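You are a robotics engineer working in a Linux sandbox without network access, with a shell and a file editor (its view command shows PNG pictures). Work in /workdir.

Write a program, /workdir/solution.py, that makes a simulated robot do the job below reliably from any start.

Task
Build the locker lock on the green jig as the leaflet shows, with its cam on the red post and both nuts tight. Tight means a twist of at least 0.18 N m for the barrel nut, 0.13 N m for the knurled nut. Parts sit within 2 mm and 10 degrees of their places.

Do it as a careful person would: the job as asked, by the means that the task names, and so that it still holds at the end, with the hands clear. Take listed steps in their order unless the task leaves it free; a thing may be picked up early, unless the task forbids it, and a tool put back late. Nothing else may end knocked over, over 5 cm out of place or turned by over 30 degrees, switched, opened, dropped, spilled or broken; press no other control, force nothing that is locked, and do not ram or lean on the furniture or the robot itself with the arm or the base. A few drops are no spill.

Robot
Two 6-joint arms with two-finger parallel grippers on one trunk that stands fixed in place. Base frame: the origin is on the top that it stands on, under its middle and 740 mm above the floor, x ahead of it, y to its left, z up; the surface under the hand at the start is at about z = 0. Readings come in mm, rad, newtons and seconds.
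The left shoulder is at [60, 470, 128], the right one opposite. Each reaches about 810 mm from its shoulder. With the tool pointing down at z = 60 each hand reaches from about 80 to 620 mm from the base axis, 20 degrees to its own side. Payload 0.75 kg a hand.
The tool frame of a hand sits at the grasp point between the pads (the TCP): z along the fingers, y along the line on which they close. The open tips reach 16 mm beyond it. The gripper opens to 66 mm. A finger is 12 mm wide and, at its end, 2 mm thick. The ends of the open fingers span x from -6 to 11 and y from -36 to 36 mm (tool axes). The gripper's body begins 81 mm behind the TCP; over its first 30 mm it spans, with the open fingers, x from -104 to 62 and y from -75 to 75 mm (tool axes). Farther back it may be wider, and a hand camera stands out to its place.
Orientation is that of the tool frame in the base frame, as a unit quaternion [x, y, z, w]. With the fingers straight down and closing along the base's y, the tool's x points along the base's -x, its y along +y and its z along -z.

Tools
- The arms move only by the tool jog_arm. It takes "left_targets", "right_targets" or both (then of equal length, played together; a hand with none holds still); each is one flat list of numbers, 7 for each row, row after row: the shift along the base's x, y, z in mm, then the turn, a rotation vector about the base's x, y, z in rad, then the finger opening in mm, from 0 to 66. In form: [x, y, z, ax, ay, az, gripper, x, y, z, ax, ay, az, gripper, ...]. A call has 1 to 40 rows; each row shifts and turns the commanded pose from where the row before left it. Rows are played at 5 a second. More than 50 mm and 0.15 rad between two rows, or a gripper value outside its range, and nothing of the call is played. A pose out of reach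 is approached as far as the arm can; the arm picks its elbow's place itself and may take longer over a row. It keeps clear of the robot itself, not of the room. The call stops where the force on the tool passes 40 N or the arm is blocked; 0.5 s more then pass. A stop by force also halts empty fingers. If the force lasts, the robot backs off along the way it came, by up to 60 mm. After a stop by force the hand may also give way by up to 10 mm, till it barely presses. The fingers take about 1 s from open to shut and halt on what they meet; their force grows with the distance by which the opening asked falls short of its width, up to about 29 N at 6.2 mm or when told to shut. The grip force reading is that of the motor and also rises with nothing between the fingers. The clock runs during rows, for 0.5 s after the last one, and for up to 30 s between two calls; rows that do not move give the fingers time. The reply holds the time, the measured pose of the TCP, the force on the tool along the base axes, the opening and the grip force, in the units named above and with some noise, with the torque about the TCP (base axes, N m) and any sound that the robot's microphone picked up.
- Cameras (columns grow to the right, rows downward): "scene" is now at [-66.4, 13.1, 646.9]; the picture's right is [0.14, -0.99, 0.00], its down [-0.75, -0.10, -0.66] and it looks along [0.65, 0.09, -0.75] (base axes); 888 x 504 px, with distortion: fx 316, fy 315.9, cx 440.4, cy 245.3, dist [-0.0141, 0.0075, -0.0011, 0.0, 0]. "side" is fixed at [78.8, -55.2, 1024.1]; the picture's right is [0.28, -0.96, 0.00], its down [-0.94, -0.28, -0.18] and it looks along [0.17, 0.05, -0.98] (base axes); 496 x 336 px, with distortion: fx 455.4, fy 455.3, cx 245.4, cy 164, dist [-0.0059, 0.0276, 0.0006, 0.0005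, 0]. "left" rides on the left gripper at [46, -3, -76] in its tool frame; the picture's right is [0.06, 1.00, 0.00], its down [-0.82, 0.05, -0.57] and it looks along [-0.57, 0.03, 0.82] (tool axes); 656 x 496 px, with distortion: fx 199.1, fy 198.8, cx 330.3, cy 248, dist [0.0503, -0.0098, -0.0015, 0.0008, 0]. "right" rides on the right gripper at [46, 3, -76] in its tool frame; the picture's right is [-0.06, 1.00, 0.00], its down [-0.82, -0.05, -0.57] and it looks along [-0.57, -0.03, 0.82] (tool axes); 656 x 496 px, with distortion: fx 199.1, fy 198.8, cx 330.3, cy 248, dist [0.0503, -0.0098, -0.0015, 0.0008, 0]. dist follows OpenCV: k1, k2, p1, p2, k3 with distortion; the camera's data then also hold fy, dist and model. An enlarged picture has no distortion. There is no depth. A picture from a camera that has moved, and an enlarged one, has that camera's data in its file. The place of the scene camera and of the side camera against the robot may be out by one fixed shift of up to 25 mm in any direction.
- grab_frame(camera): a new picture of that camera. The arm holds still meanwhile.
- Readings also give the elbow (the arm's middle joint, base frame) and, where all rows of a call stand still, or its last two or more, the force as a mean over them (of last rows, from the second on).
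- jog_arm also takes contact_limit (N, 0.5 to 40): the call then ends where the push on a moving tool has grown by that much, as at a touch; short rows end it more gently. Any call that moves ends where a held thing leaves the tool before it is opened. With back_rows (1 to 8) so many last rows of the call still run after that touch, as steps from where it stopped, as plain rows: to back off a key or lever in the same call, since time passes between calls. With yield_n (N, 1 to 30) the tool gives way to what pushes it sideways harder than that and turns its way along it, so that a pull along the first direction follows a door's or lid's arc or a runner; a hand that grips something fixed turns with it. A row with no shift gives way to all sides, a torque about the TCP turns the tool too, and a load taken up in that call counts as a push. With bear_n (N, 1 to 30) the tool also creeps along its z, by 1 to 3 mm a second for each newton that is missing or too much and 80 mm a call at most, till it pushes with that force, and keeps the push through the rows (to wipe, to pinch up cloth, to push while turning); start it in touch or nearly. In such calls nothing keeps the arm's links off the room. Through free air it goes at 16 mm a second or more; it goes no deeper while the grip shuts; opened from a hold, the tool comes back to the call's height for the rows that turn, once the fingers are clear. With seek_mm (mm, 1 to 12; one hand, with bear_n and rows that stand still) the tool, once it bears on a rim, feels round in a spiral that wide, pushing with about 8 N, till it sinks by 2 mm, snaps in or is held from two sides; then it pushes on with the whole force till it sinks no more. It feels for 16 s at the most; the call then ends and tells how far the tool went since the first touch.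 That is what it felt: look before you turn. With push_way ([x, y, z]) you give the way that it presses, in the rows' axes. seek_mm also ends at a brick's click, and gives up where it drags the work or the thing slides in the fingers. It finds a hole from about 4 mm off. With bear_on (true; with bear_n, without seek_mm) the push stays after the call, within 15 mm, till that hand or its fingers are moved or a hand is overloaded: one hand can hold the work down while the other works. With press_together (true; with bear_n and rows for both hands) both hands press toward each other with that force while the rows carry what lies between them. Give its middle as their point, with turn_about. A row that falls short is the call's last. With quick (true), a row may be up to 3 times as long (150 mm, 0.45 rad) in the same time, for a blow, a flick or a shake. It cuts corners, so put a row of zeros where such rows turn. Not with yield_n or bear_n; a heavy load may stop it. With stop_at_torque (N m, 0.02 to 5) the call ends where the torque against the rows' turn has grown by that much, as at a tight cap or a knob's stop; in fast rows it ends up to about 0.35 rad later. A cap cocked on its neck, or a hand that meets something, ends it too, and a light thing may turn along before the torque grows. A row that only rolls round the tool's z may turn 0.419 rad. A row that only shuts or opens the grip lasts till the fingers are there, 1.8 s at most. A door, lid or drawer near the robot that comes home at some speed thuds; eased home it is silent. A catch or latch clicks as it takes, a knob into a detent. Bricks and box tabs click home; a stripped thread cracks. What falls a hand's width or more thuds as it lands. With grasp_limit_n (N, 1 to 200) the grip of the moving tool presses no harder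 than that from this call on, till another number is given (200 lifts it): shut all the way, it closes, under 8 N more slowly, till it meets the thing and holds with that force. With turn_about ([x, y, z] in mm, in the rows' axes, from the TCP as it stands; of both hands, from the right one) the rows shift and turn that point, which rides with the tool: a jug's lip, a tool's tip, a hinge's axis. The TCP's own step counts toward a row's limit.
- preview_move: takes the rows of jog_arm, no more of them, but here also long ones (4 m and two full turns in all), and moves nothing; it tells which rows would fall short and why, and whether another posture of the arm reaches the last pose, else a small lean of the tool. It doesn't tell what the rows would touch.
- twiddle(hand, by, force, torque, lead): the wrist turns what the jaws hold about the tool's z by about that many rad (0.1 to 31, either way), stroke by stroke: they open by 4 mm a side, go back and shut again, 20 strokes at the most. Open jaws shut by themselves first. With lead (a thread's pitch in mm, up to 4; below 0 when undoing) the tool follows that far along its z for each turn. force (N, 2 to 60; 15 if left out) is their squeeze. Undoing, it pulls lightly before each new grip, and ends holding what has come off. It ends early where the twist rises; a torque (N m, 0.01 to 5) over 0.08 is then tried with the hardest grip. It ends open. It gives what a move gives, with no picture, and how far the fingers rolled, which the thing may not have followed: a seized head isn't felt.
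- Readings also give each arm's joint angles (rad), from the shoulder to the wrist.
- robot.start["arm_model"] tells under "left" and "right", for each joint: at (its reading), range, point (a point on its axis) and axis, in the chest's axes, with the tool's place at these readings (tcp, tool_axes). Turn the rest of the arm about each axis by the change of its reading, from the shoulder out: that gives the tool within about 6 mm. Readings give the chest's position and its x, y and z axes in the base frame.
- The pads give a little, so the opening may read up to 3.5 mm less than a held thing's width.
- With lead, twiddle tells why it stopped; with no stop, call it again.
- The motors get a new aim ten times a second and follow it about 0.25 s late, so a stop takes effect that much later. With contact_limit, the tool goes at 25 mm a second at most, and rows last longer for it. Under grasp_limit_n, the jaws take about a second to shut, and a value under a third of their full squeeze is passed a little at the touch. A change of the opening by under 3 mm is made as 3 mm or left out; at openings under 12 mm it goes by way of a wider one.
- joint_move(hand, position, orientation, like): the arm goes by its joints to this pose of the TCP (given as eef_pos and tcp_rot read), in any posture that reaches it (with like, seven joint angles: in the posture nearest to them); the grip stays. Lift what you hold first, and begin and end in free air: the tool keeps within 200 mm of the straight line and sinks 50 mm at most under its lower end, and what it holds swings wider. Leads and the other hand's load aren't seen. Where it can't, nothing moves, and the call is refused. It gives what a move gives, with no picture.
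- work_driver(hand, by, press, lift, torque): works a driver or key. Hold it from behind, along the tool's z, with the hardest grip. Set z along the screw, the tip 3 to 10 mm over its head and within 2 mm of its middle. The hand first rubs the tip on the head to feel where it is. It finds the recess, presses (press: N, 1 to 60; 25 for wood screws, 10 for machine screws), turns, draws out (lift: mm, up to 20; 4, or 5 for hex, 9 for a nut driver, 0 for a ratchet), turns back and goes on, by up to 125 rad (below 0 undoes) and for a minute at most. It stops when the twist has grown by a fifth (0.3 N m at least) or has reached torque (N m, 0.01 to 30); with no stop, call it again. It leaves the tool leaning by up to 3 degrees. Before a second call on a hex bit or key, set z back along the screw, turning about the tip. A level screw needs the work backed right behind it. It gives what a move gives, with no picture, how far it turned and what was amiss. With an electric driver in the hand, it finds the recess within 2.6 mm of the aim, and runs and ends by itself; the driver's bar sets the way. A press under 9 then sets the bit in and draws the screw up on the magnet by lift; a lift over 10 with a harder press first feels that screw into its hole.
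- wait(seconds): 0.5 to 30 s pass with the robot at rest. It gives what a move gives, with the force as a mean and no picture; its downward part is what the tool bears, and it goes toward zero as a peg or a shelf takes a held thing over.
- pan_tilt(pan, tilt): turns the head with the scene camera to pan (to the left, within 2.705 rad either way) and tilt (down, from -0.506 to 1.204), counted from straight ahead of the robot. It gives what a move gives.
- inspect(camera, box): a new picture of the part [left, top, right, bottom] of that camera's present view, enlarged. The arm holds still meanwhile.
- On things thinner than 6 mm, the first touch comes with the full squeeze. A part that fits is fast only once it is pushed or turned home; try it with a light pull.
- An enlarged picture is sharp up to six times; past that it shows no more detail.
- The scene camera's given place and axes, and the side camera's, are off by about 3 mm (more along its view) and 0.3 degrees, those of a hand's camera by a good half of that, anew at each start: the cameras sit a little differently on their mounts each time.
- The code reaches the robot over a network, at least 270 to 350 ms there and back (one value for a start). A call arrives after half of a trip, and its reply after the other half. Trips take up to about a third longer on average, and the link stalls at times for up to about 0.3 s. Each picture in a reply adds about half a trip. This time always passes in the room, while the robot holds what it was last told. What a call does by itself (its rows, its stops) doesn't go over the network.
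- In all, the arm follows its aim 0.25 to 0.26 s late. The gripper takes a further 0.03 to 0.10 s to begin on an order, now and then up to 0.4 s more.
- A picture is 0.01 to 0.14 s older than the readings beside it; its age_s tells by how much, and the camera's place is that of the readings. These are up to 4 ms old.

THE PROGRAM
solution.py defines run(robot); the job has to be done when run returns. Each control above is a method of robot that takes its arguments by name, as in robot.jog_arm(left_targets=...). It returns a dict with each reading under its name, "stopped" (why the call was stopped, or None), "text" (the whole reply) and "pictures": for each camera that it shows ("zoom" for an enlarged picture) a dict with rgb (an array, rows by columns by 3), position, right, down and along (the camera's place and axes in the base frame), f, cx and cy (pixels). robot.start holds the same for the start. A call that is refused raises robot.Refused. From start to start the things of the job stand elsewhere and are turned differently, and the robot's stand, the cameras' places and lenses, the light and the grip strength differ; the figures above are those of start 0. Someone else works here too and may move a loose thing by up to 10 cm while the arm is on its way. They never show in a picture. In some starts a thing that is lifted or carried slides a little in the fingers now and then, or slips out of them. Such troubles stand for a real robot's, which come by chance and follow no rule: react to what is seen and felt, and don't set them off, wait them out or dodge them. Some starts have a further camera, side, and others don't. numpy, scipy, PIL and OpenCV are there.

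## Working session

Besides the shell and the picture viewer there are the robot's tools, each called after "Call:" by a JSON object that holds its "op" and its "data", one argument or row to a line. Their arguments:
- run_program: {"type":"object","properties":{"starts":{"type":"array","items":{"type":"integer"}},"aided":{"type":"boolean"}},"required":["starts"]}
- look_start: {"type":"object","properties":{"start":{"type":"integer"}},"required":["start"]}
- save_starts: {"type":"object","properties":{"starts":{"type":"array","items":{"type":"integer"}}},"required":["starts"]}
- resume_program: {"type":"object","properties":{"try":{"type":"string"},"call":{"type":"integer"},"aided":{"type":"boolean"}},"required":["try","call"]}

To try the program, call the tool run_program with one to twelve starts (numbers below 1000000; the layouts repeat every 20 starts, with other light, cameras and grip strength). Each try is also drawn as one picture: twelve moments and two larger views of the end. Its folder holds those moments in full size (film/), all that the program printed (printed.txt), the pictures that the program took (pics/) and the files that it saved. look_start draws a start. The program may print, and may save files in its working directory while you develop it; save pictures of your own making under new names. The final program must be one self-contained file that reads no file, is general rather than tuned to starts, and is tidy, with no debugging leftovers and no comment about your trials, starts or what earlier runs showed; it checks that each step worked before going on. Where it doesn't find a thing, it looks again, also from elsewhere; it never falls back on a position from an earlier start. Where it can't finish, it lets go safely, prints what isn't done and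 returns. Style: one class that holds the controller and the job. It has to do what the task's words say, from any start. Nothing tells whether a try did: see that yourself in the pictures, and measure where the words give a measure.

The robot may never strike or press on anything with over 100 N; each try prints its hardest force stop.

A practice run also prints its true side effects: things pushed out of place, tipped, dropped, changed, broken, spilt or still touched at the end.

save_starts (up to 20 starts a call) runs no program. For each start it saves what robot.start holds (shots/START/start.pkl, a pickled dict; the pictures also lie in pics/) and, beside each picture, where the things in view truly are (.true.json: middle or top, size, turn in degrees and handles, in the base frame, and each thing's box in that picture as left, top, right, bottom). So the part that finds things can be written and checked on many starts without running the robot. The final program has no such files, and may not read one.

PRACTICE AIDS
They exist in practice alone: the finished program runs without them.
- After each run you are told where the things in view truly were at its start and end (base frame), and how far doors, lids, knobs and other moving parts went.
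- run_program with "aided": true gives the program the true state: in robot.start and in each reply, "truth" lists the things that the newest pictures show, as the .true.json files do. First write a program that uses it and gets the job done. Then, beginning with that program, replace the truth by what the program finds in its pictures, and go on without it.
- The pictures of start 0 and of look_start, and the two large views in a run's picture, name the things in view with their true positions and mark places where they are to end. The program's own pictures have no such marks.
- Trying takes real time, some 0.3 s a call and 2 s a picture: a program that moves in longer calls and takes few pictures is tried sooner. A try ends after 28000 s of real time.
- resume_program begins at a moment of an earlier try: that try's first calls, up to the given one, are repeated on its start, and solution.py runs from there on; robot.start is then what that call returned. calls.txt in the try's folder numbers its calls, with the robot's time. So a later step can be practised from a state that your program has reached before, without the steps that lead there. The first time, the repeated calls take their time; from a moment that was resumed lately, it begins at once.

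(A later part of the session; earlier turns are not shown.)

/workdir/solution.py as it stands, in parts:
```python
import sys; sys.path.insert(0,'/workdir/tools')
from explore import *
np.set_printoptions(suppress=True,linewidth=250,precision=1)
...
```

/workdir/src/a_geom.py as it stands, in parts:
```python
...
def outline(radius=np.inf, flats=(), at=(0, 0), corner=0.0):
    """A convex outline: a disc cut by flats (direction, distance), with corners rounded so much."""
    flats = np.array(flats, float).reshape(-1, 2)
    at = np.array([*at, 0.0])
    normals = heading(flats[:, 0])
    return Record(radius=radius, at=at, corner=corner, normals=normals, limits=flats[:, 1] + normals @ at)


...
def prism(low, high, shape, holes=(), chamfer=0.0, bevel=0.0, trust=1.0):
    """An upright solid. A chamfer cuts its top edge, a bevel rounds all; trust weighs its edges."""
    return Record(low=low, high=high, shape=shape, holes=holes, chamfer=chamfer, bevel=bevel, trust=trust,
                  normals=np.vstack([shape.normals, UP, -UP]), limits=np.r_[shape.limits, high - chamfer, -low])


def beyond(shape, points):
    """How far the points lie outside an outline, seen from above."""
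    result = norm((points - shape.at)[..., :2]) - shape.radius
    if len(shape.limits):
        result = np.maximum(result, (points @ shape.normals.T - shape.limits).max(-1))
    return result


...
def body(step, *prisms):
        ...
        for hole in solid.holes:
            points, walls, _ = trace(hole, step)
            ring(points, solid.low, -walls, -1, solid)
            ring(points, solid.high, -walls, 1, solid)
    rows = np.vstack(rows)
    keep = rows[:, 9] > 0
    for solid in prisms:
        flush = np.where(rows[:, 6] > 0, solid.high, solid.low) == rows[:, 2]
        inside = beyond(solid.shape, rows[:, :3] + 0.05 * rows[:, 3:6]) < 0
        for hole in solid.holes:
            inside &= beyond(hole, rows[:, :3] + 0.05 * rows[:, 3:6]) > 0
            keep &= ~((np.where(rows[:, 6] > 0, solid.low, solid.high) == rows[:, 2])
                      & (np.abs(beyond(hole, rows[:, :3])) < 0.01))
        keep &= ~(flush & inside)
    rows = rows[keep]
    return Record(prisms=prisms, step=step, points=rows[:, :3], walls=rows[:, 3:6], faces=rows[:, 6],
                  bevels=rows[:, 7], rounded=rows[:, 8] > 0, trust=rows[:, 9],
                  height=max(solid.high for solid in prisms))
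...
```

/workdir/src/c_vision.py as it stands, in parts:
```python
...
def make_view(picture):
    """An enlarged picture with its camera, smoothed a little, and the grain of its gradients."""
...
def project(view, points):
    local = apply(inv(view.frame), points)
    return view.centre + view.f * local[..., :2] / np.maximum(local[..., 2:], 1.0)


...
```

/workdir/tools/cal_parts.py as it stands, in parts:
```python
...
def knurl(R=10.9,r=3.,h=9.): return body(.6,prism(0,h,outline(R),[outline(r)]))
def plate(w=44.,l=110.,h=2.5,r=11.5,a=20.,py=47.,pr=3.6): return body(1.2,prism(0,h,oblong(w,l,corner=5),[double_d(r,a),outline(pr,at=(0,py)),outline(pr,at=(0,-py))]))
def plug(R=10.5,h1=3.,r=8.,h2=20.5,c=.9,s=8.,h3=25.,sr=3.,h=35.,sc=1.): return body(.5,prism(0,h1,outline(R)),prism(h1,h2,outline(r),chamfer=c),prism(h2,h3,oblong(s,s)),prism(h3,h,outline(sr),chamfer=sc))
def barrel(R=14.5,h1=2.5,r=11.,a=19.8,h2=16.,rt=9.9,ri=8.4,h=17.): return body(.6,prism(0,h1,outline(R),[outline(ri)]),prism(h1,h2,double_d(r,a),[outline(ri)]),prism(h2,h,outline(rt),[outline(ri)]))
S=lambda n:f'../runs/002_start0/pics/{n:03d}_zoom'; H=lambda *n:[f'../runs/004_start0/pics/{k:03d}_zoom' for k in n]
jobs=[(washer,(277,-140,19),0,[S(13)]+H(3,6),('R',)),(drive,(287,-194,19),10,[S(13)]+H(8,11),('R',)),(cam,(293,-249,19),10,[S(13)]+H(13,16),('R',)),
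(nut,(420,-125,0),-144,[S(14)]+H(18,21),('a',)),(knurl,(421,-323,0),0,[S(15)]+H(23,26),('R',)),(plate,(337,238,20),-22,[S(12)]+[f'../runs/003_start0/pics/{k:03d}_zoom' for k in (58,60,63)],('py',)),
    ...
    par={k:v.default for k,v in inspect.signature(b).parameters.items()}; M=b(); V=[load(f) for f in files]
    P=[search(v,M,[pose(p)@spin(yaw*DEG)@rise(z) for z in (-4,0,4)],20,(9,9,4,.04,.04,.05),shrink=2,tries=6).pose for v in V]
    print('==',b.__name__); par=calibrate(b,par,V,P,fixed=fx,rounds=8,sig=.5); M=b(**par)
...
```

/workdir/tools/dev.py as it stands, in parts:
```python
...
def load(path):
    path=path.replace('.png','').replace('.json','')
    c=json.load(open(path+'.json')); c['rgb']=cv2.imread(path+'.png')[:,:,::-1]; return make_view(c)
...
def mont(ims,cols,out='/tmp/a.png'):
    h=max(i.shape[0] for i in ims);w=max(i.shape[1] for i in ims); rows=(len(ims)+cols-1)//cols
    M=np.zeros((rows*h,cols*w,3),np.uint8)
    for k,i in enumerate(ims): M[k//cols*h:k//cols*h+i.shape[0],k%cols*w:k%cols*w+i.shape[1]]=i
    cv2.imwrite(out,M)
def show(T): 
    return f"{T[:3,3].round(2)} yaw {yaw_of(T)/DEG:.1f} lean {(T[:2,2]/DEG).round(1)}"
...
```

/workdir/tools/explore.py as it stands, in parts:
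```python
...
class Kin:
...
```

View /tmp/a.png

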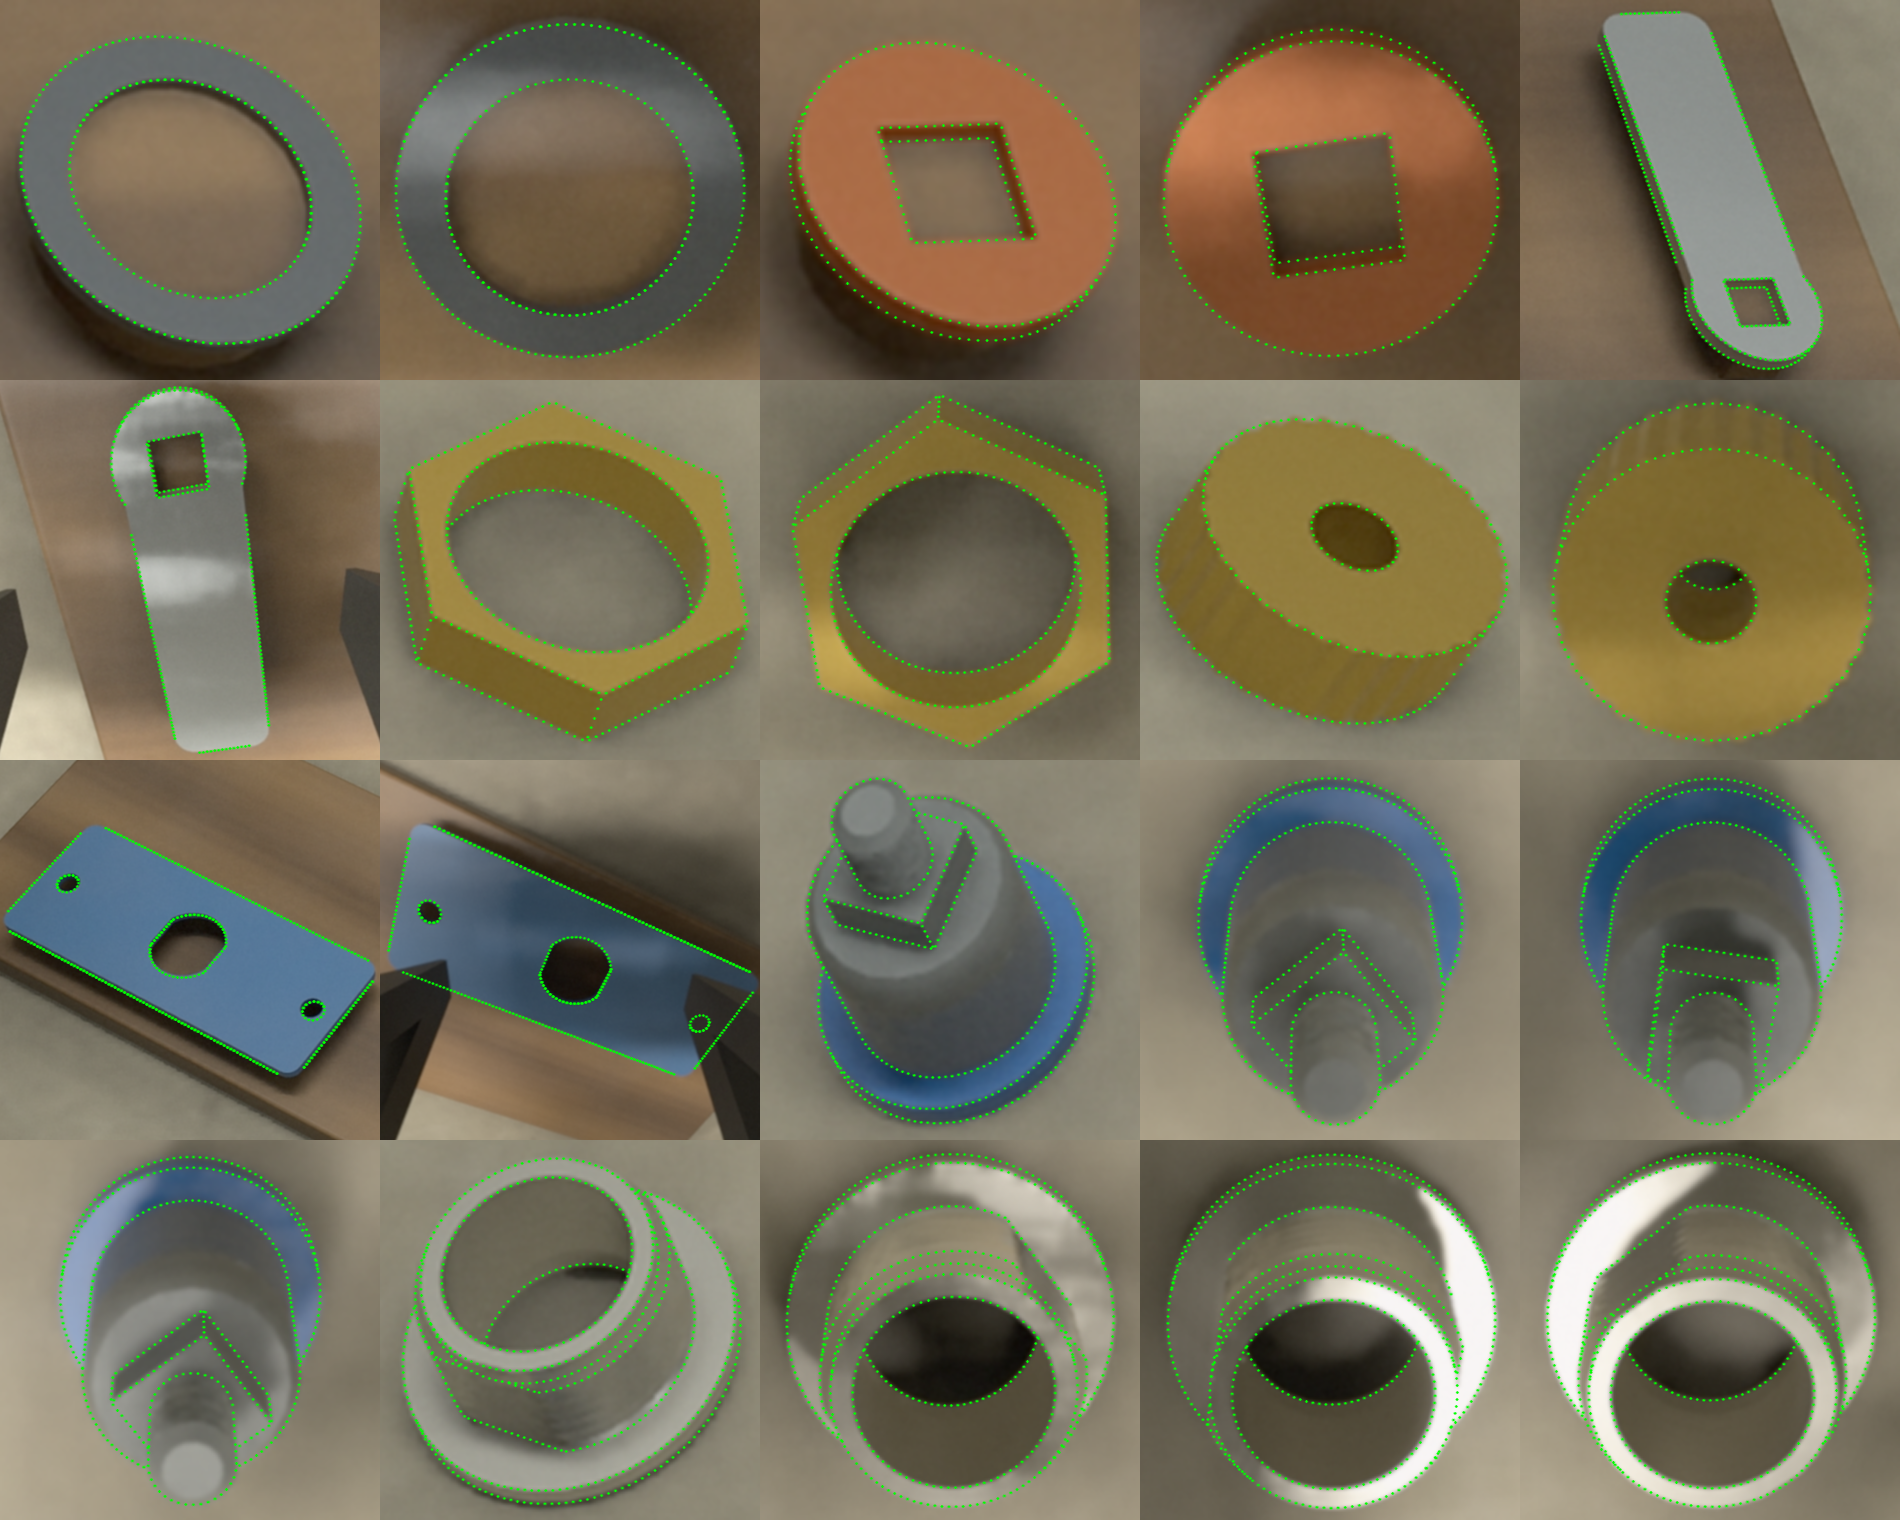

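```bash
cd /workdir/tools; python3 - <<'E'
s=open('../src/a_geom.py').read()
s=s.replace("        inside = beyond(solid.shape, rows[:, :3] + 0.05 * rows[:, 3:6]) < 0\n","        inside = beyond(solid.shape, rows[:, :3] + 0.05 * rows[:, 3:6]) < -solid.chamfer\n")
open('../src/a_geom.py','w').write(s)
s=open('cal_parts.py').read()
s=s.replace("py=47.,pr=3.6","py=46.,pr=3.3").replace("('py',)","('l','h')").replace("H(3,6),('R',)","H(3,6),('R','h')").replace("for z in (-4,0,4)]","for z in ((12,16) if v.frame[2,3]>500 else (-4,0,4))]").replace("s=8.8","s=8.5").replace("w=18.","w=19.").replace("r=11.5,a=20.","r=11.3,a=20.").replace("c=.9,","c=1.2,")
s=s.replace("prism(h1,h2,outline(r),chamfer=c)","prism(h1,h2-cz,outline(r),bevel=.01),prism(h2-.01,h2,outline(r-c)),prism(h1,h2-.01,outline(r-c),trust=0)").replace("c=1.2,","c=1.0,cz=1.7,")
open('cal_parts.py','w').write(s)
s=open('cal_jig.py').read()
s=s[:s.index('from explore')].replace("x0=-42.7,x1=63.2,w=138.8,bx0=-31.6,bx1=52.1,by=57.2,bh=11.9,ba=7.8,bb=9.4,px=51.","x0=-42,x1=62,w=136,bx0=-31,bx1=51,by=56,bh=12,ba=7.6,bb=8.8,px=50.").replace("ph=51.4,ky=47.,kl=28.2,kw=14.2,kh=34.2","ph=50.4,ky=46.,kl=27.8,kw=14,kh=33.7").replace("pinh=43.5","pinh=42.9").replace("ch=28.2","ch=28").replace("blh=37.7","blh=37").replace("('top','ky')","('top','w')")
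s+="for T in P: print(show(T))\n"
open('cal_jig.py','w').write(s)
E
python3 cal_parts.py | grep -v lean; python3 cal_jig.py
python3 - <<'E'
from dev import *
ims=[]
for f in ('../runs/004_start0/pics/018_zoom','../runs/003_start0/pics/024_zoom','../runs/003_start0/pics/026_zoom','../runs/004_start0/pics/046_zoom'):
    v=load(f); ims.append(cv2.resize((255*(v.image[150:,:,::-1]/255)**.5).astype(np.uint8),None,fx=1.4,fy=1.4))
mont(ims,2)
E
```

```text
== washer
scores [0.82 0.73 0.75]
r=11.41(0.01)
== drive
scores [0.85 0.79 0.76]
s=8.52(0.03), h=2.14(0.08)
== cam
scores [0.93 0.85 0.78]
s=8.52(0.04), h=3.22(0.08), L=55.84(0.20), w=19.08(0.05)
== nut
scores [0.88 0.89 0.84]
r=11.16(0.01), h=7.01(0.05)
== knurl
scores [0.76 0.71 0.75]
r=3.10(0.02), h=8.90(0.07)
== plate
scores [0.92 0.6  0.85 0.7 ]
w=43.87(0.06), r=11.22(0.03), a=20.18(0.08), py=45.95(0.04), pr=3.26(0.03)
== plug
scores [0.8  0.66 0.67 0.79 0.69]
h1=2.93(0.07), r=8.00(0.01), h2=20.91(0.16), c=0.77(0.02), cz=2.01(0.09), s=8.13(0.03), h3=25.75(0.20), sr=2.94(0.02), h=35.29(0.24), sc=0.95(0.02)
== barrel
scores [0.71 0.69 0.68 0.75 0.64]
h1=2.70(0.05), r=10.96(0.01), a=19.61(0.04), h2=14.45(0.09), rt=9.99(0.01), ri=8.19(0.01), h=16.89(0.08)
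scores [0.79 0.74 0.71 0.72 0.75 0.67 0.76]
x0=-41.94(0.03), x1=62.02(0.04), bx0=-31.00(0.04), bx1=51.03(0.05), by=56.00(0.03), bh=11.91(0.09), ba=7.96(0.04), bb=7.82(0.07), px=50.00(0.04), pl=9.76(0.05), pw=13.71(0.05), ph=50.28(0.11), ky=46.05(0.03), kl=27.58(0.04), kw=13.83(0.03), kh=33.63(0.07), pr=2.96(0.03), pinh=42.87(0.08), pt=1.78(0.02), pinm=40.90(0.15), cr=12.77(0.02), ch=27.89(0.10), bev=1.82(0.11), bl=7.76(0.12), bw=2.39(0.08), blh=37.04(0.16)
[308.65 -10.19  15.74] yaw 0.1 lean [-0.2 -0.1]
[307.58  -3.45   3.37] yaw -1.8 lean [ 2.5 -2.7]
[307.18  -5.38   3.36] yaw -1.8 lean [ 2.5 -2.6]
[308.07  -6.35   3.48] yaw -1.8 lean [ 2.5 -2.6]
[309.52  -6.84   3.51] yaw -1.7 lean [ 2.4 -2.5]
[310.73  -6.17   3.55] yaw -1.7 lean [ 2.5 -2.6]
[310.8   -4.56   2.95] yaw -1.7 lean [ 2.4 -2.7]
```

View /tmp/a.png

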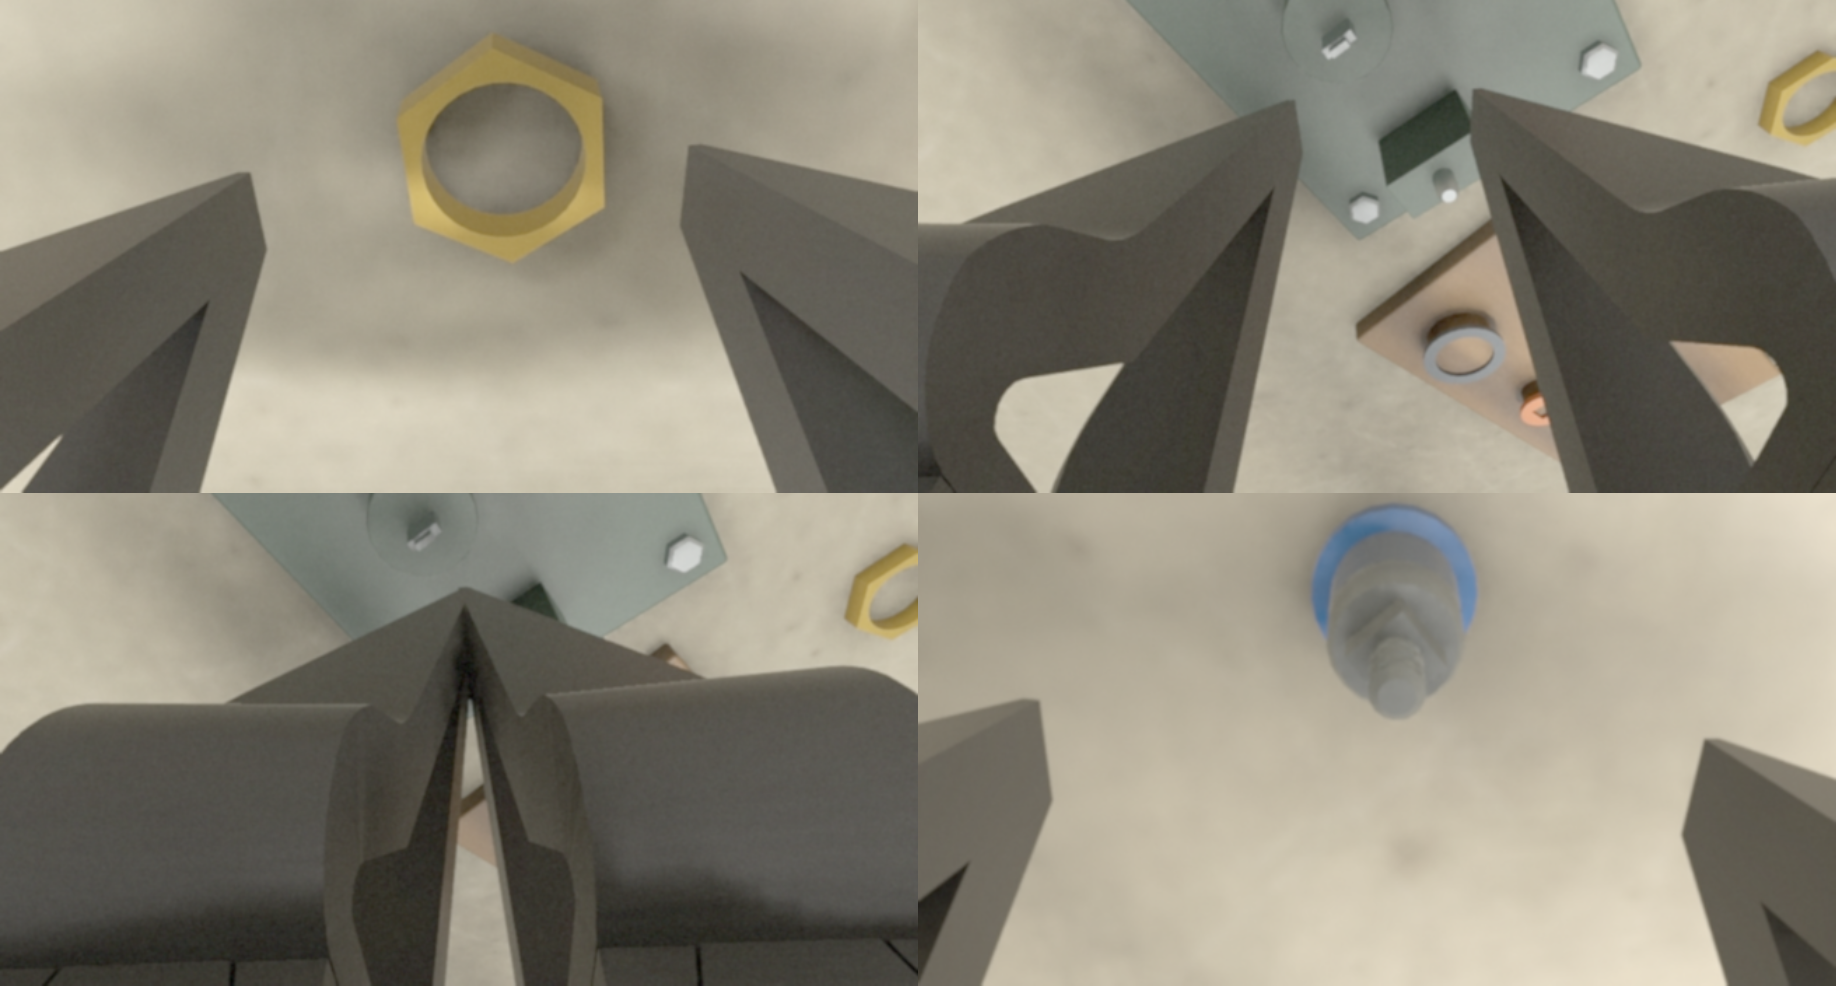

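```bash
cd /workdir/tools; python3 - <<'E'
from dev import *
from explore import Kin
from scipy.optimize import least_squares
st=pickle.load(open('../shots/0/start.pkl','rb'))
def mount(st,h):
    k=Kin(st,h);T0=np.eye(4);T0[:3,:3]=k.R;T0[:3,3]=k.t; return inv(T0)@make_view(st['pictures'][h]).frame
for s in range(4):
    s=pickle.load(open(f'../shots/{s}/start.pkl','rb'))
    for h in ('left','right'): print(mount(s,h)[:3,3],mount(s,h)[:3,2]*100,mount(s,h)[:3,0]*100,s['pictures'][h]['f'],s['pictures'][h]['rgb'].shape)
    print(s['pictures']['scene']['position'],s['pictures']['scene']['f'],s['pictures']['scene']['rgb'].shape)
M=mount(st,'right')
v1=load('../runs/004_start0/pics/018_zoom');v2=load('../runs/003_start0/pics/024_zoom');v1.frame=v2.frame=M
g1=[l[4]['right_grip_width'] for l in pickle.load(open('../runs/004_start0/log.pkl','rb')) if l[0]=='go'];g2=[l[4]['right_grip_width'] for l in pickle.load(open('../runs/003_start0/log.pkl','rb')) if l[0]=='go']
print(g1[:9],g2[:10])
px=lambda p,o:np.array([(p[0]-o+.5)/1.4-.5,(p[1]+.5)/1.4-.5+150])
for n,(a,b,c,d) in dict(A=[(249,173),(689,146),(1294,100),(1473,90)],B=[(266,248),(680,225),(1302,153),(1472,141)],C=[(208,302),(740,271),(1274,187),(1500,173)],O=[(241,173),(699,145),(1288,100),(1479,89)]).items():
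    def res(x):
        r=[]
        for v,g,p,s,o in((v1,g1[7],a,-1,0),(v1,g1[7],b,1,0),(v2,g2[7],c,-1,918),(v2,g2[7],d,1,918)): r+=list(project(v,[x[0],s*(g/2+x[1])+x[3],x[2]])-px(p,o))
        return r
    r=least_squares(res,[0,0,16,0]); print(n,r.x,r.fun)
def onplane(v,p,y): d=ray(v,p); return v.frame[:3,3]+d*(y-v.frame[1,3])/d[1]
for dd in (0,1): 
  print([onplane(v1,px(p,0),r.x[3]+s*(25.1+dd)) for p,s in (((201,490),-1),((777,490),1),((0,331),-1),((917,262),1),((150,490),-1),((827,490),1),((917,412),1))])
E
```

```text
[ 45.67  -2.84 -75.69] [-57.41   3.38  81.81] [ 5.99 99.82  0.08] 199.1 (496, 656, 3)
[ 46.45   3.07 -76.19] [-57.4   -3.49  81.81] [-5.95 99.82  0.09] 199.1 (496, 656, 3)
[-66.4  13.1 646.9] 316.0 (504, 888, 3)
[ 46.04  -3.47 -75.54] [-57.34   3.48  81.85] [ 5.92 99.82 -0.09] 199.1 (496, 656, 3)
[ 46.32   3.21 -76.36] [-57.36  -3.42  81.84] [-6.04 99.82 -0.05] 199.1 (496, 656, 3)
[-85.5 -27.  630. ] 360.6 (504, 888, 3)
[ 47.13  -2.65 -75.59] [-57.41   3.39  81.81] [ 6.   99.82  0.07] 199.1 (496, 656, 3)
[ 46.53   2.66 -76.35] [-57.39  -3.49  81.82] [-5.96 99.82  0.08] 199.1 (496, 656, 3)
[-85.9  -5.6 625.7] 353.5 (504, 888, 3)
[ 45.8   -3.12 -76.03] [-57.42   3.39  81.8 ] [ 5.96 99.82  0.04] 199.1 (496, 656, 3)
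[ 46.27   3.13 -76.5 ] [-57.43  -3.47  81.79] [-5.98 99.82  0.04] 199.1 (496, 656, 3)
[-72.1  -4.8 638.9] 373.5 (504, 888, 3)
[66.0, 49.9, 49.9, 49.9, 49.9, 49.9, 49.9, 49.9, 49.9] [66.0, 66.0, 66.0, 66.0, 66.0, 66.0, 66.0, 30.0, 0.0, 50.2]
A [ 9.84  0.02 15.59  1.49] [-0.02 -0.74  0.06  0.76 -0.03  0.03 -0.03 -0.06]
B [-0.83  0.42 17.55  1.46] [ 0.24 -0.33  0.26  0.31 -0.43 -1.03 -0.31  1.05]
C [ 3.55  1.83 -2.08  1.48] [ 0.11 -1.61  0.23  1.02 -0.3  -0.44 -0.21  1.26]
O [ 9.94  1.   15.49  1.55] [-0.23 -0.79 -0.14  0.69  0.28 -0.01  0.28  0.13]
[array([ -5.54, -23.55, -20.35]), array([ -5.13,  26.65, -23.85]), array([ 22.73, -23.55, -37.44]), array([ 22.69,  26.65, -35.  ]), array([  2.33, -23.55, -28.56]), array([  2.47,  26.65, -31.78]), array([ 15.45,  26.65, -39.1 ])]
[array([ -7.49, -24.55, -18.25]), array([ -7.32,  27.65, -21.63]), array([ 21.84, -24.55, -35.98]), array([ 21.68,  27.65, -33.25]), array([  0.68, -24.55, -26.77]), array([  0.6 ,  27.65, -29.9 ]), array([ 14.14,  27.65, -37.53])]
```

```bash
cd /workdir; ls -la . src tools runs
```

```text
.:
total 40
drwxr-xr-x  8 agent agent 4096 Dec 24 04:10 .
drwxr-xr-x 22 root  root  4096 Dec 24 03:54 ..
drwxr-xr-x  2 agent agent 4096 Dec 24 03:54 pics
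drwxr-xr-x  8 agent agent 4096 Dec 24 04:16 runs
drwxr-xr-x 22 agent agent 4096 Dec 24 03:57 shots
-rw-r--r--  1 agent agent 1233 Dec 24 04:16 solution.py
drwxr-xr-x  2 agent agent 4096 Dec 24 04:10 src
drwxr-xr-x  3 agent agent 4096 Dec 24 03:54 start0
drwxr-xr-x  3 agent agent 4096 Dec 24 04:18 tools

runs:
total 32
drwxr-xr-x 8 agent agent 4096 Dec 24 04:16 .
drwxr-xr-x 8 agent agent 4096 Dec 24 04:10 ..
drwxr-xr-x 4 agent agent 4096 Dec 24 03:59 002_start0
drwxr-xr-x 4 agent agent 4096 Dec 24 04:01 003_start0
drwxr-xr-x 4 agent agent 4096 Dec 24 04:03 004_start0
drwxr-xr-x 4 agent agent 4096 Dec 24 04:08 005_start0
drwxr-xr-x 4 agent agent 4096 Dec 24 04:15 006_start0
drwxr-xr-x 4 agent agent 4096 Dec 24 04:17 007_start0

src:
total 32
drwxr-xr-x 2 agent agent  4096 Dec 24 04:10 .
drwxr-xr-x 8 agent agent  4096 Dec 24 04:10 ..
-rw-r--r-- 1 agent agent 10114 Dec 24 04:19 a_geom.py
-rw-r--r-- 1 agent agent  9090 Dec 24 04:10 c_vision.py

tools:
total 32
drwxr-xr-x 3 agent agent 4096 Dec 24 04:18 .
drwxr-xr-x 8 agent agent 4096 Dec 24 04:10 ..
drwxr-xr-x 2 agent agent 4096 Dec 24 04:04 __pycache__
-rw-r--r-- 1 agent agent 1144 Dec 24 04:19 cal_jig.py
-rw-r--r-- 1 agent agent 2291 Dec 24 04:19 cal_parts.py
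-rw-r--r-- 1 agent agent 4036 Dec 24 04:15 dev.py
-rw-r--r-- 1 agent agent 2656 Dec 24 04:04 explore.py
-rw-r--r-- 1 agent agent  649 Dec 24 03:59 mont.py
```

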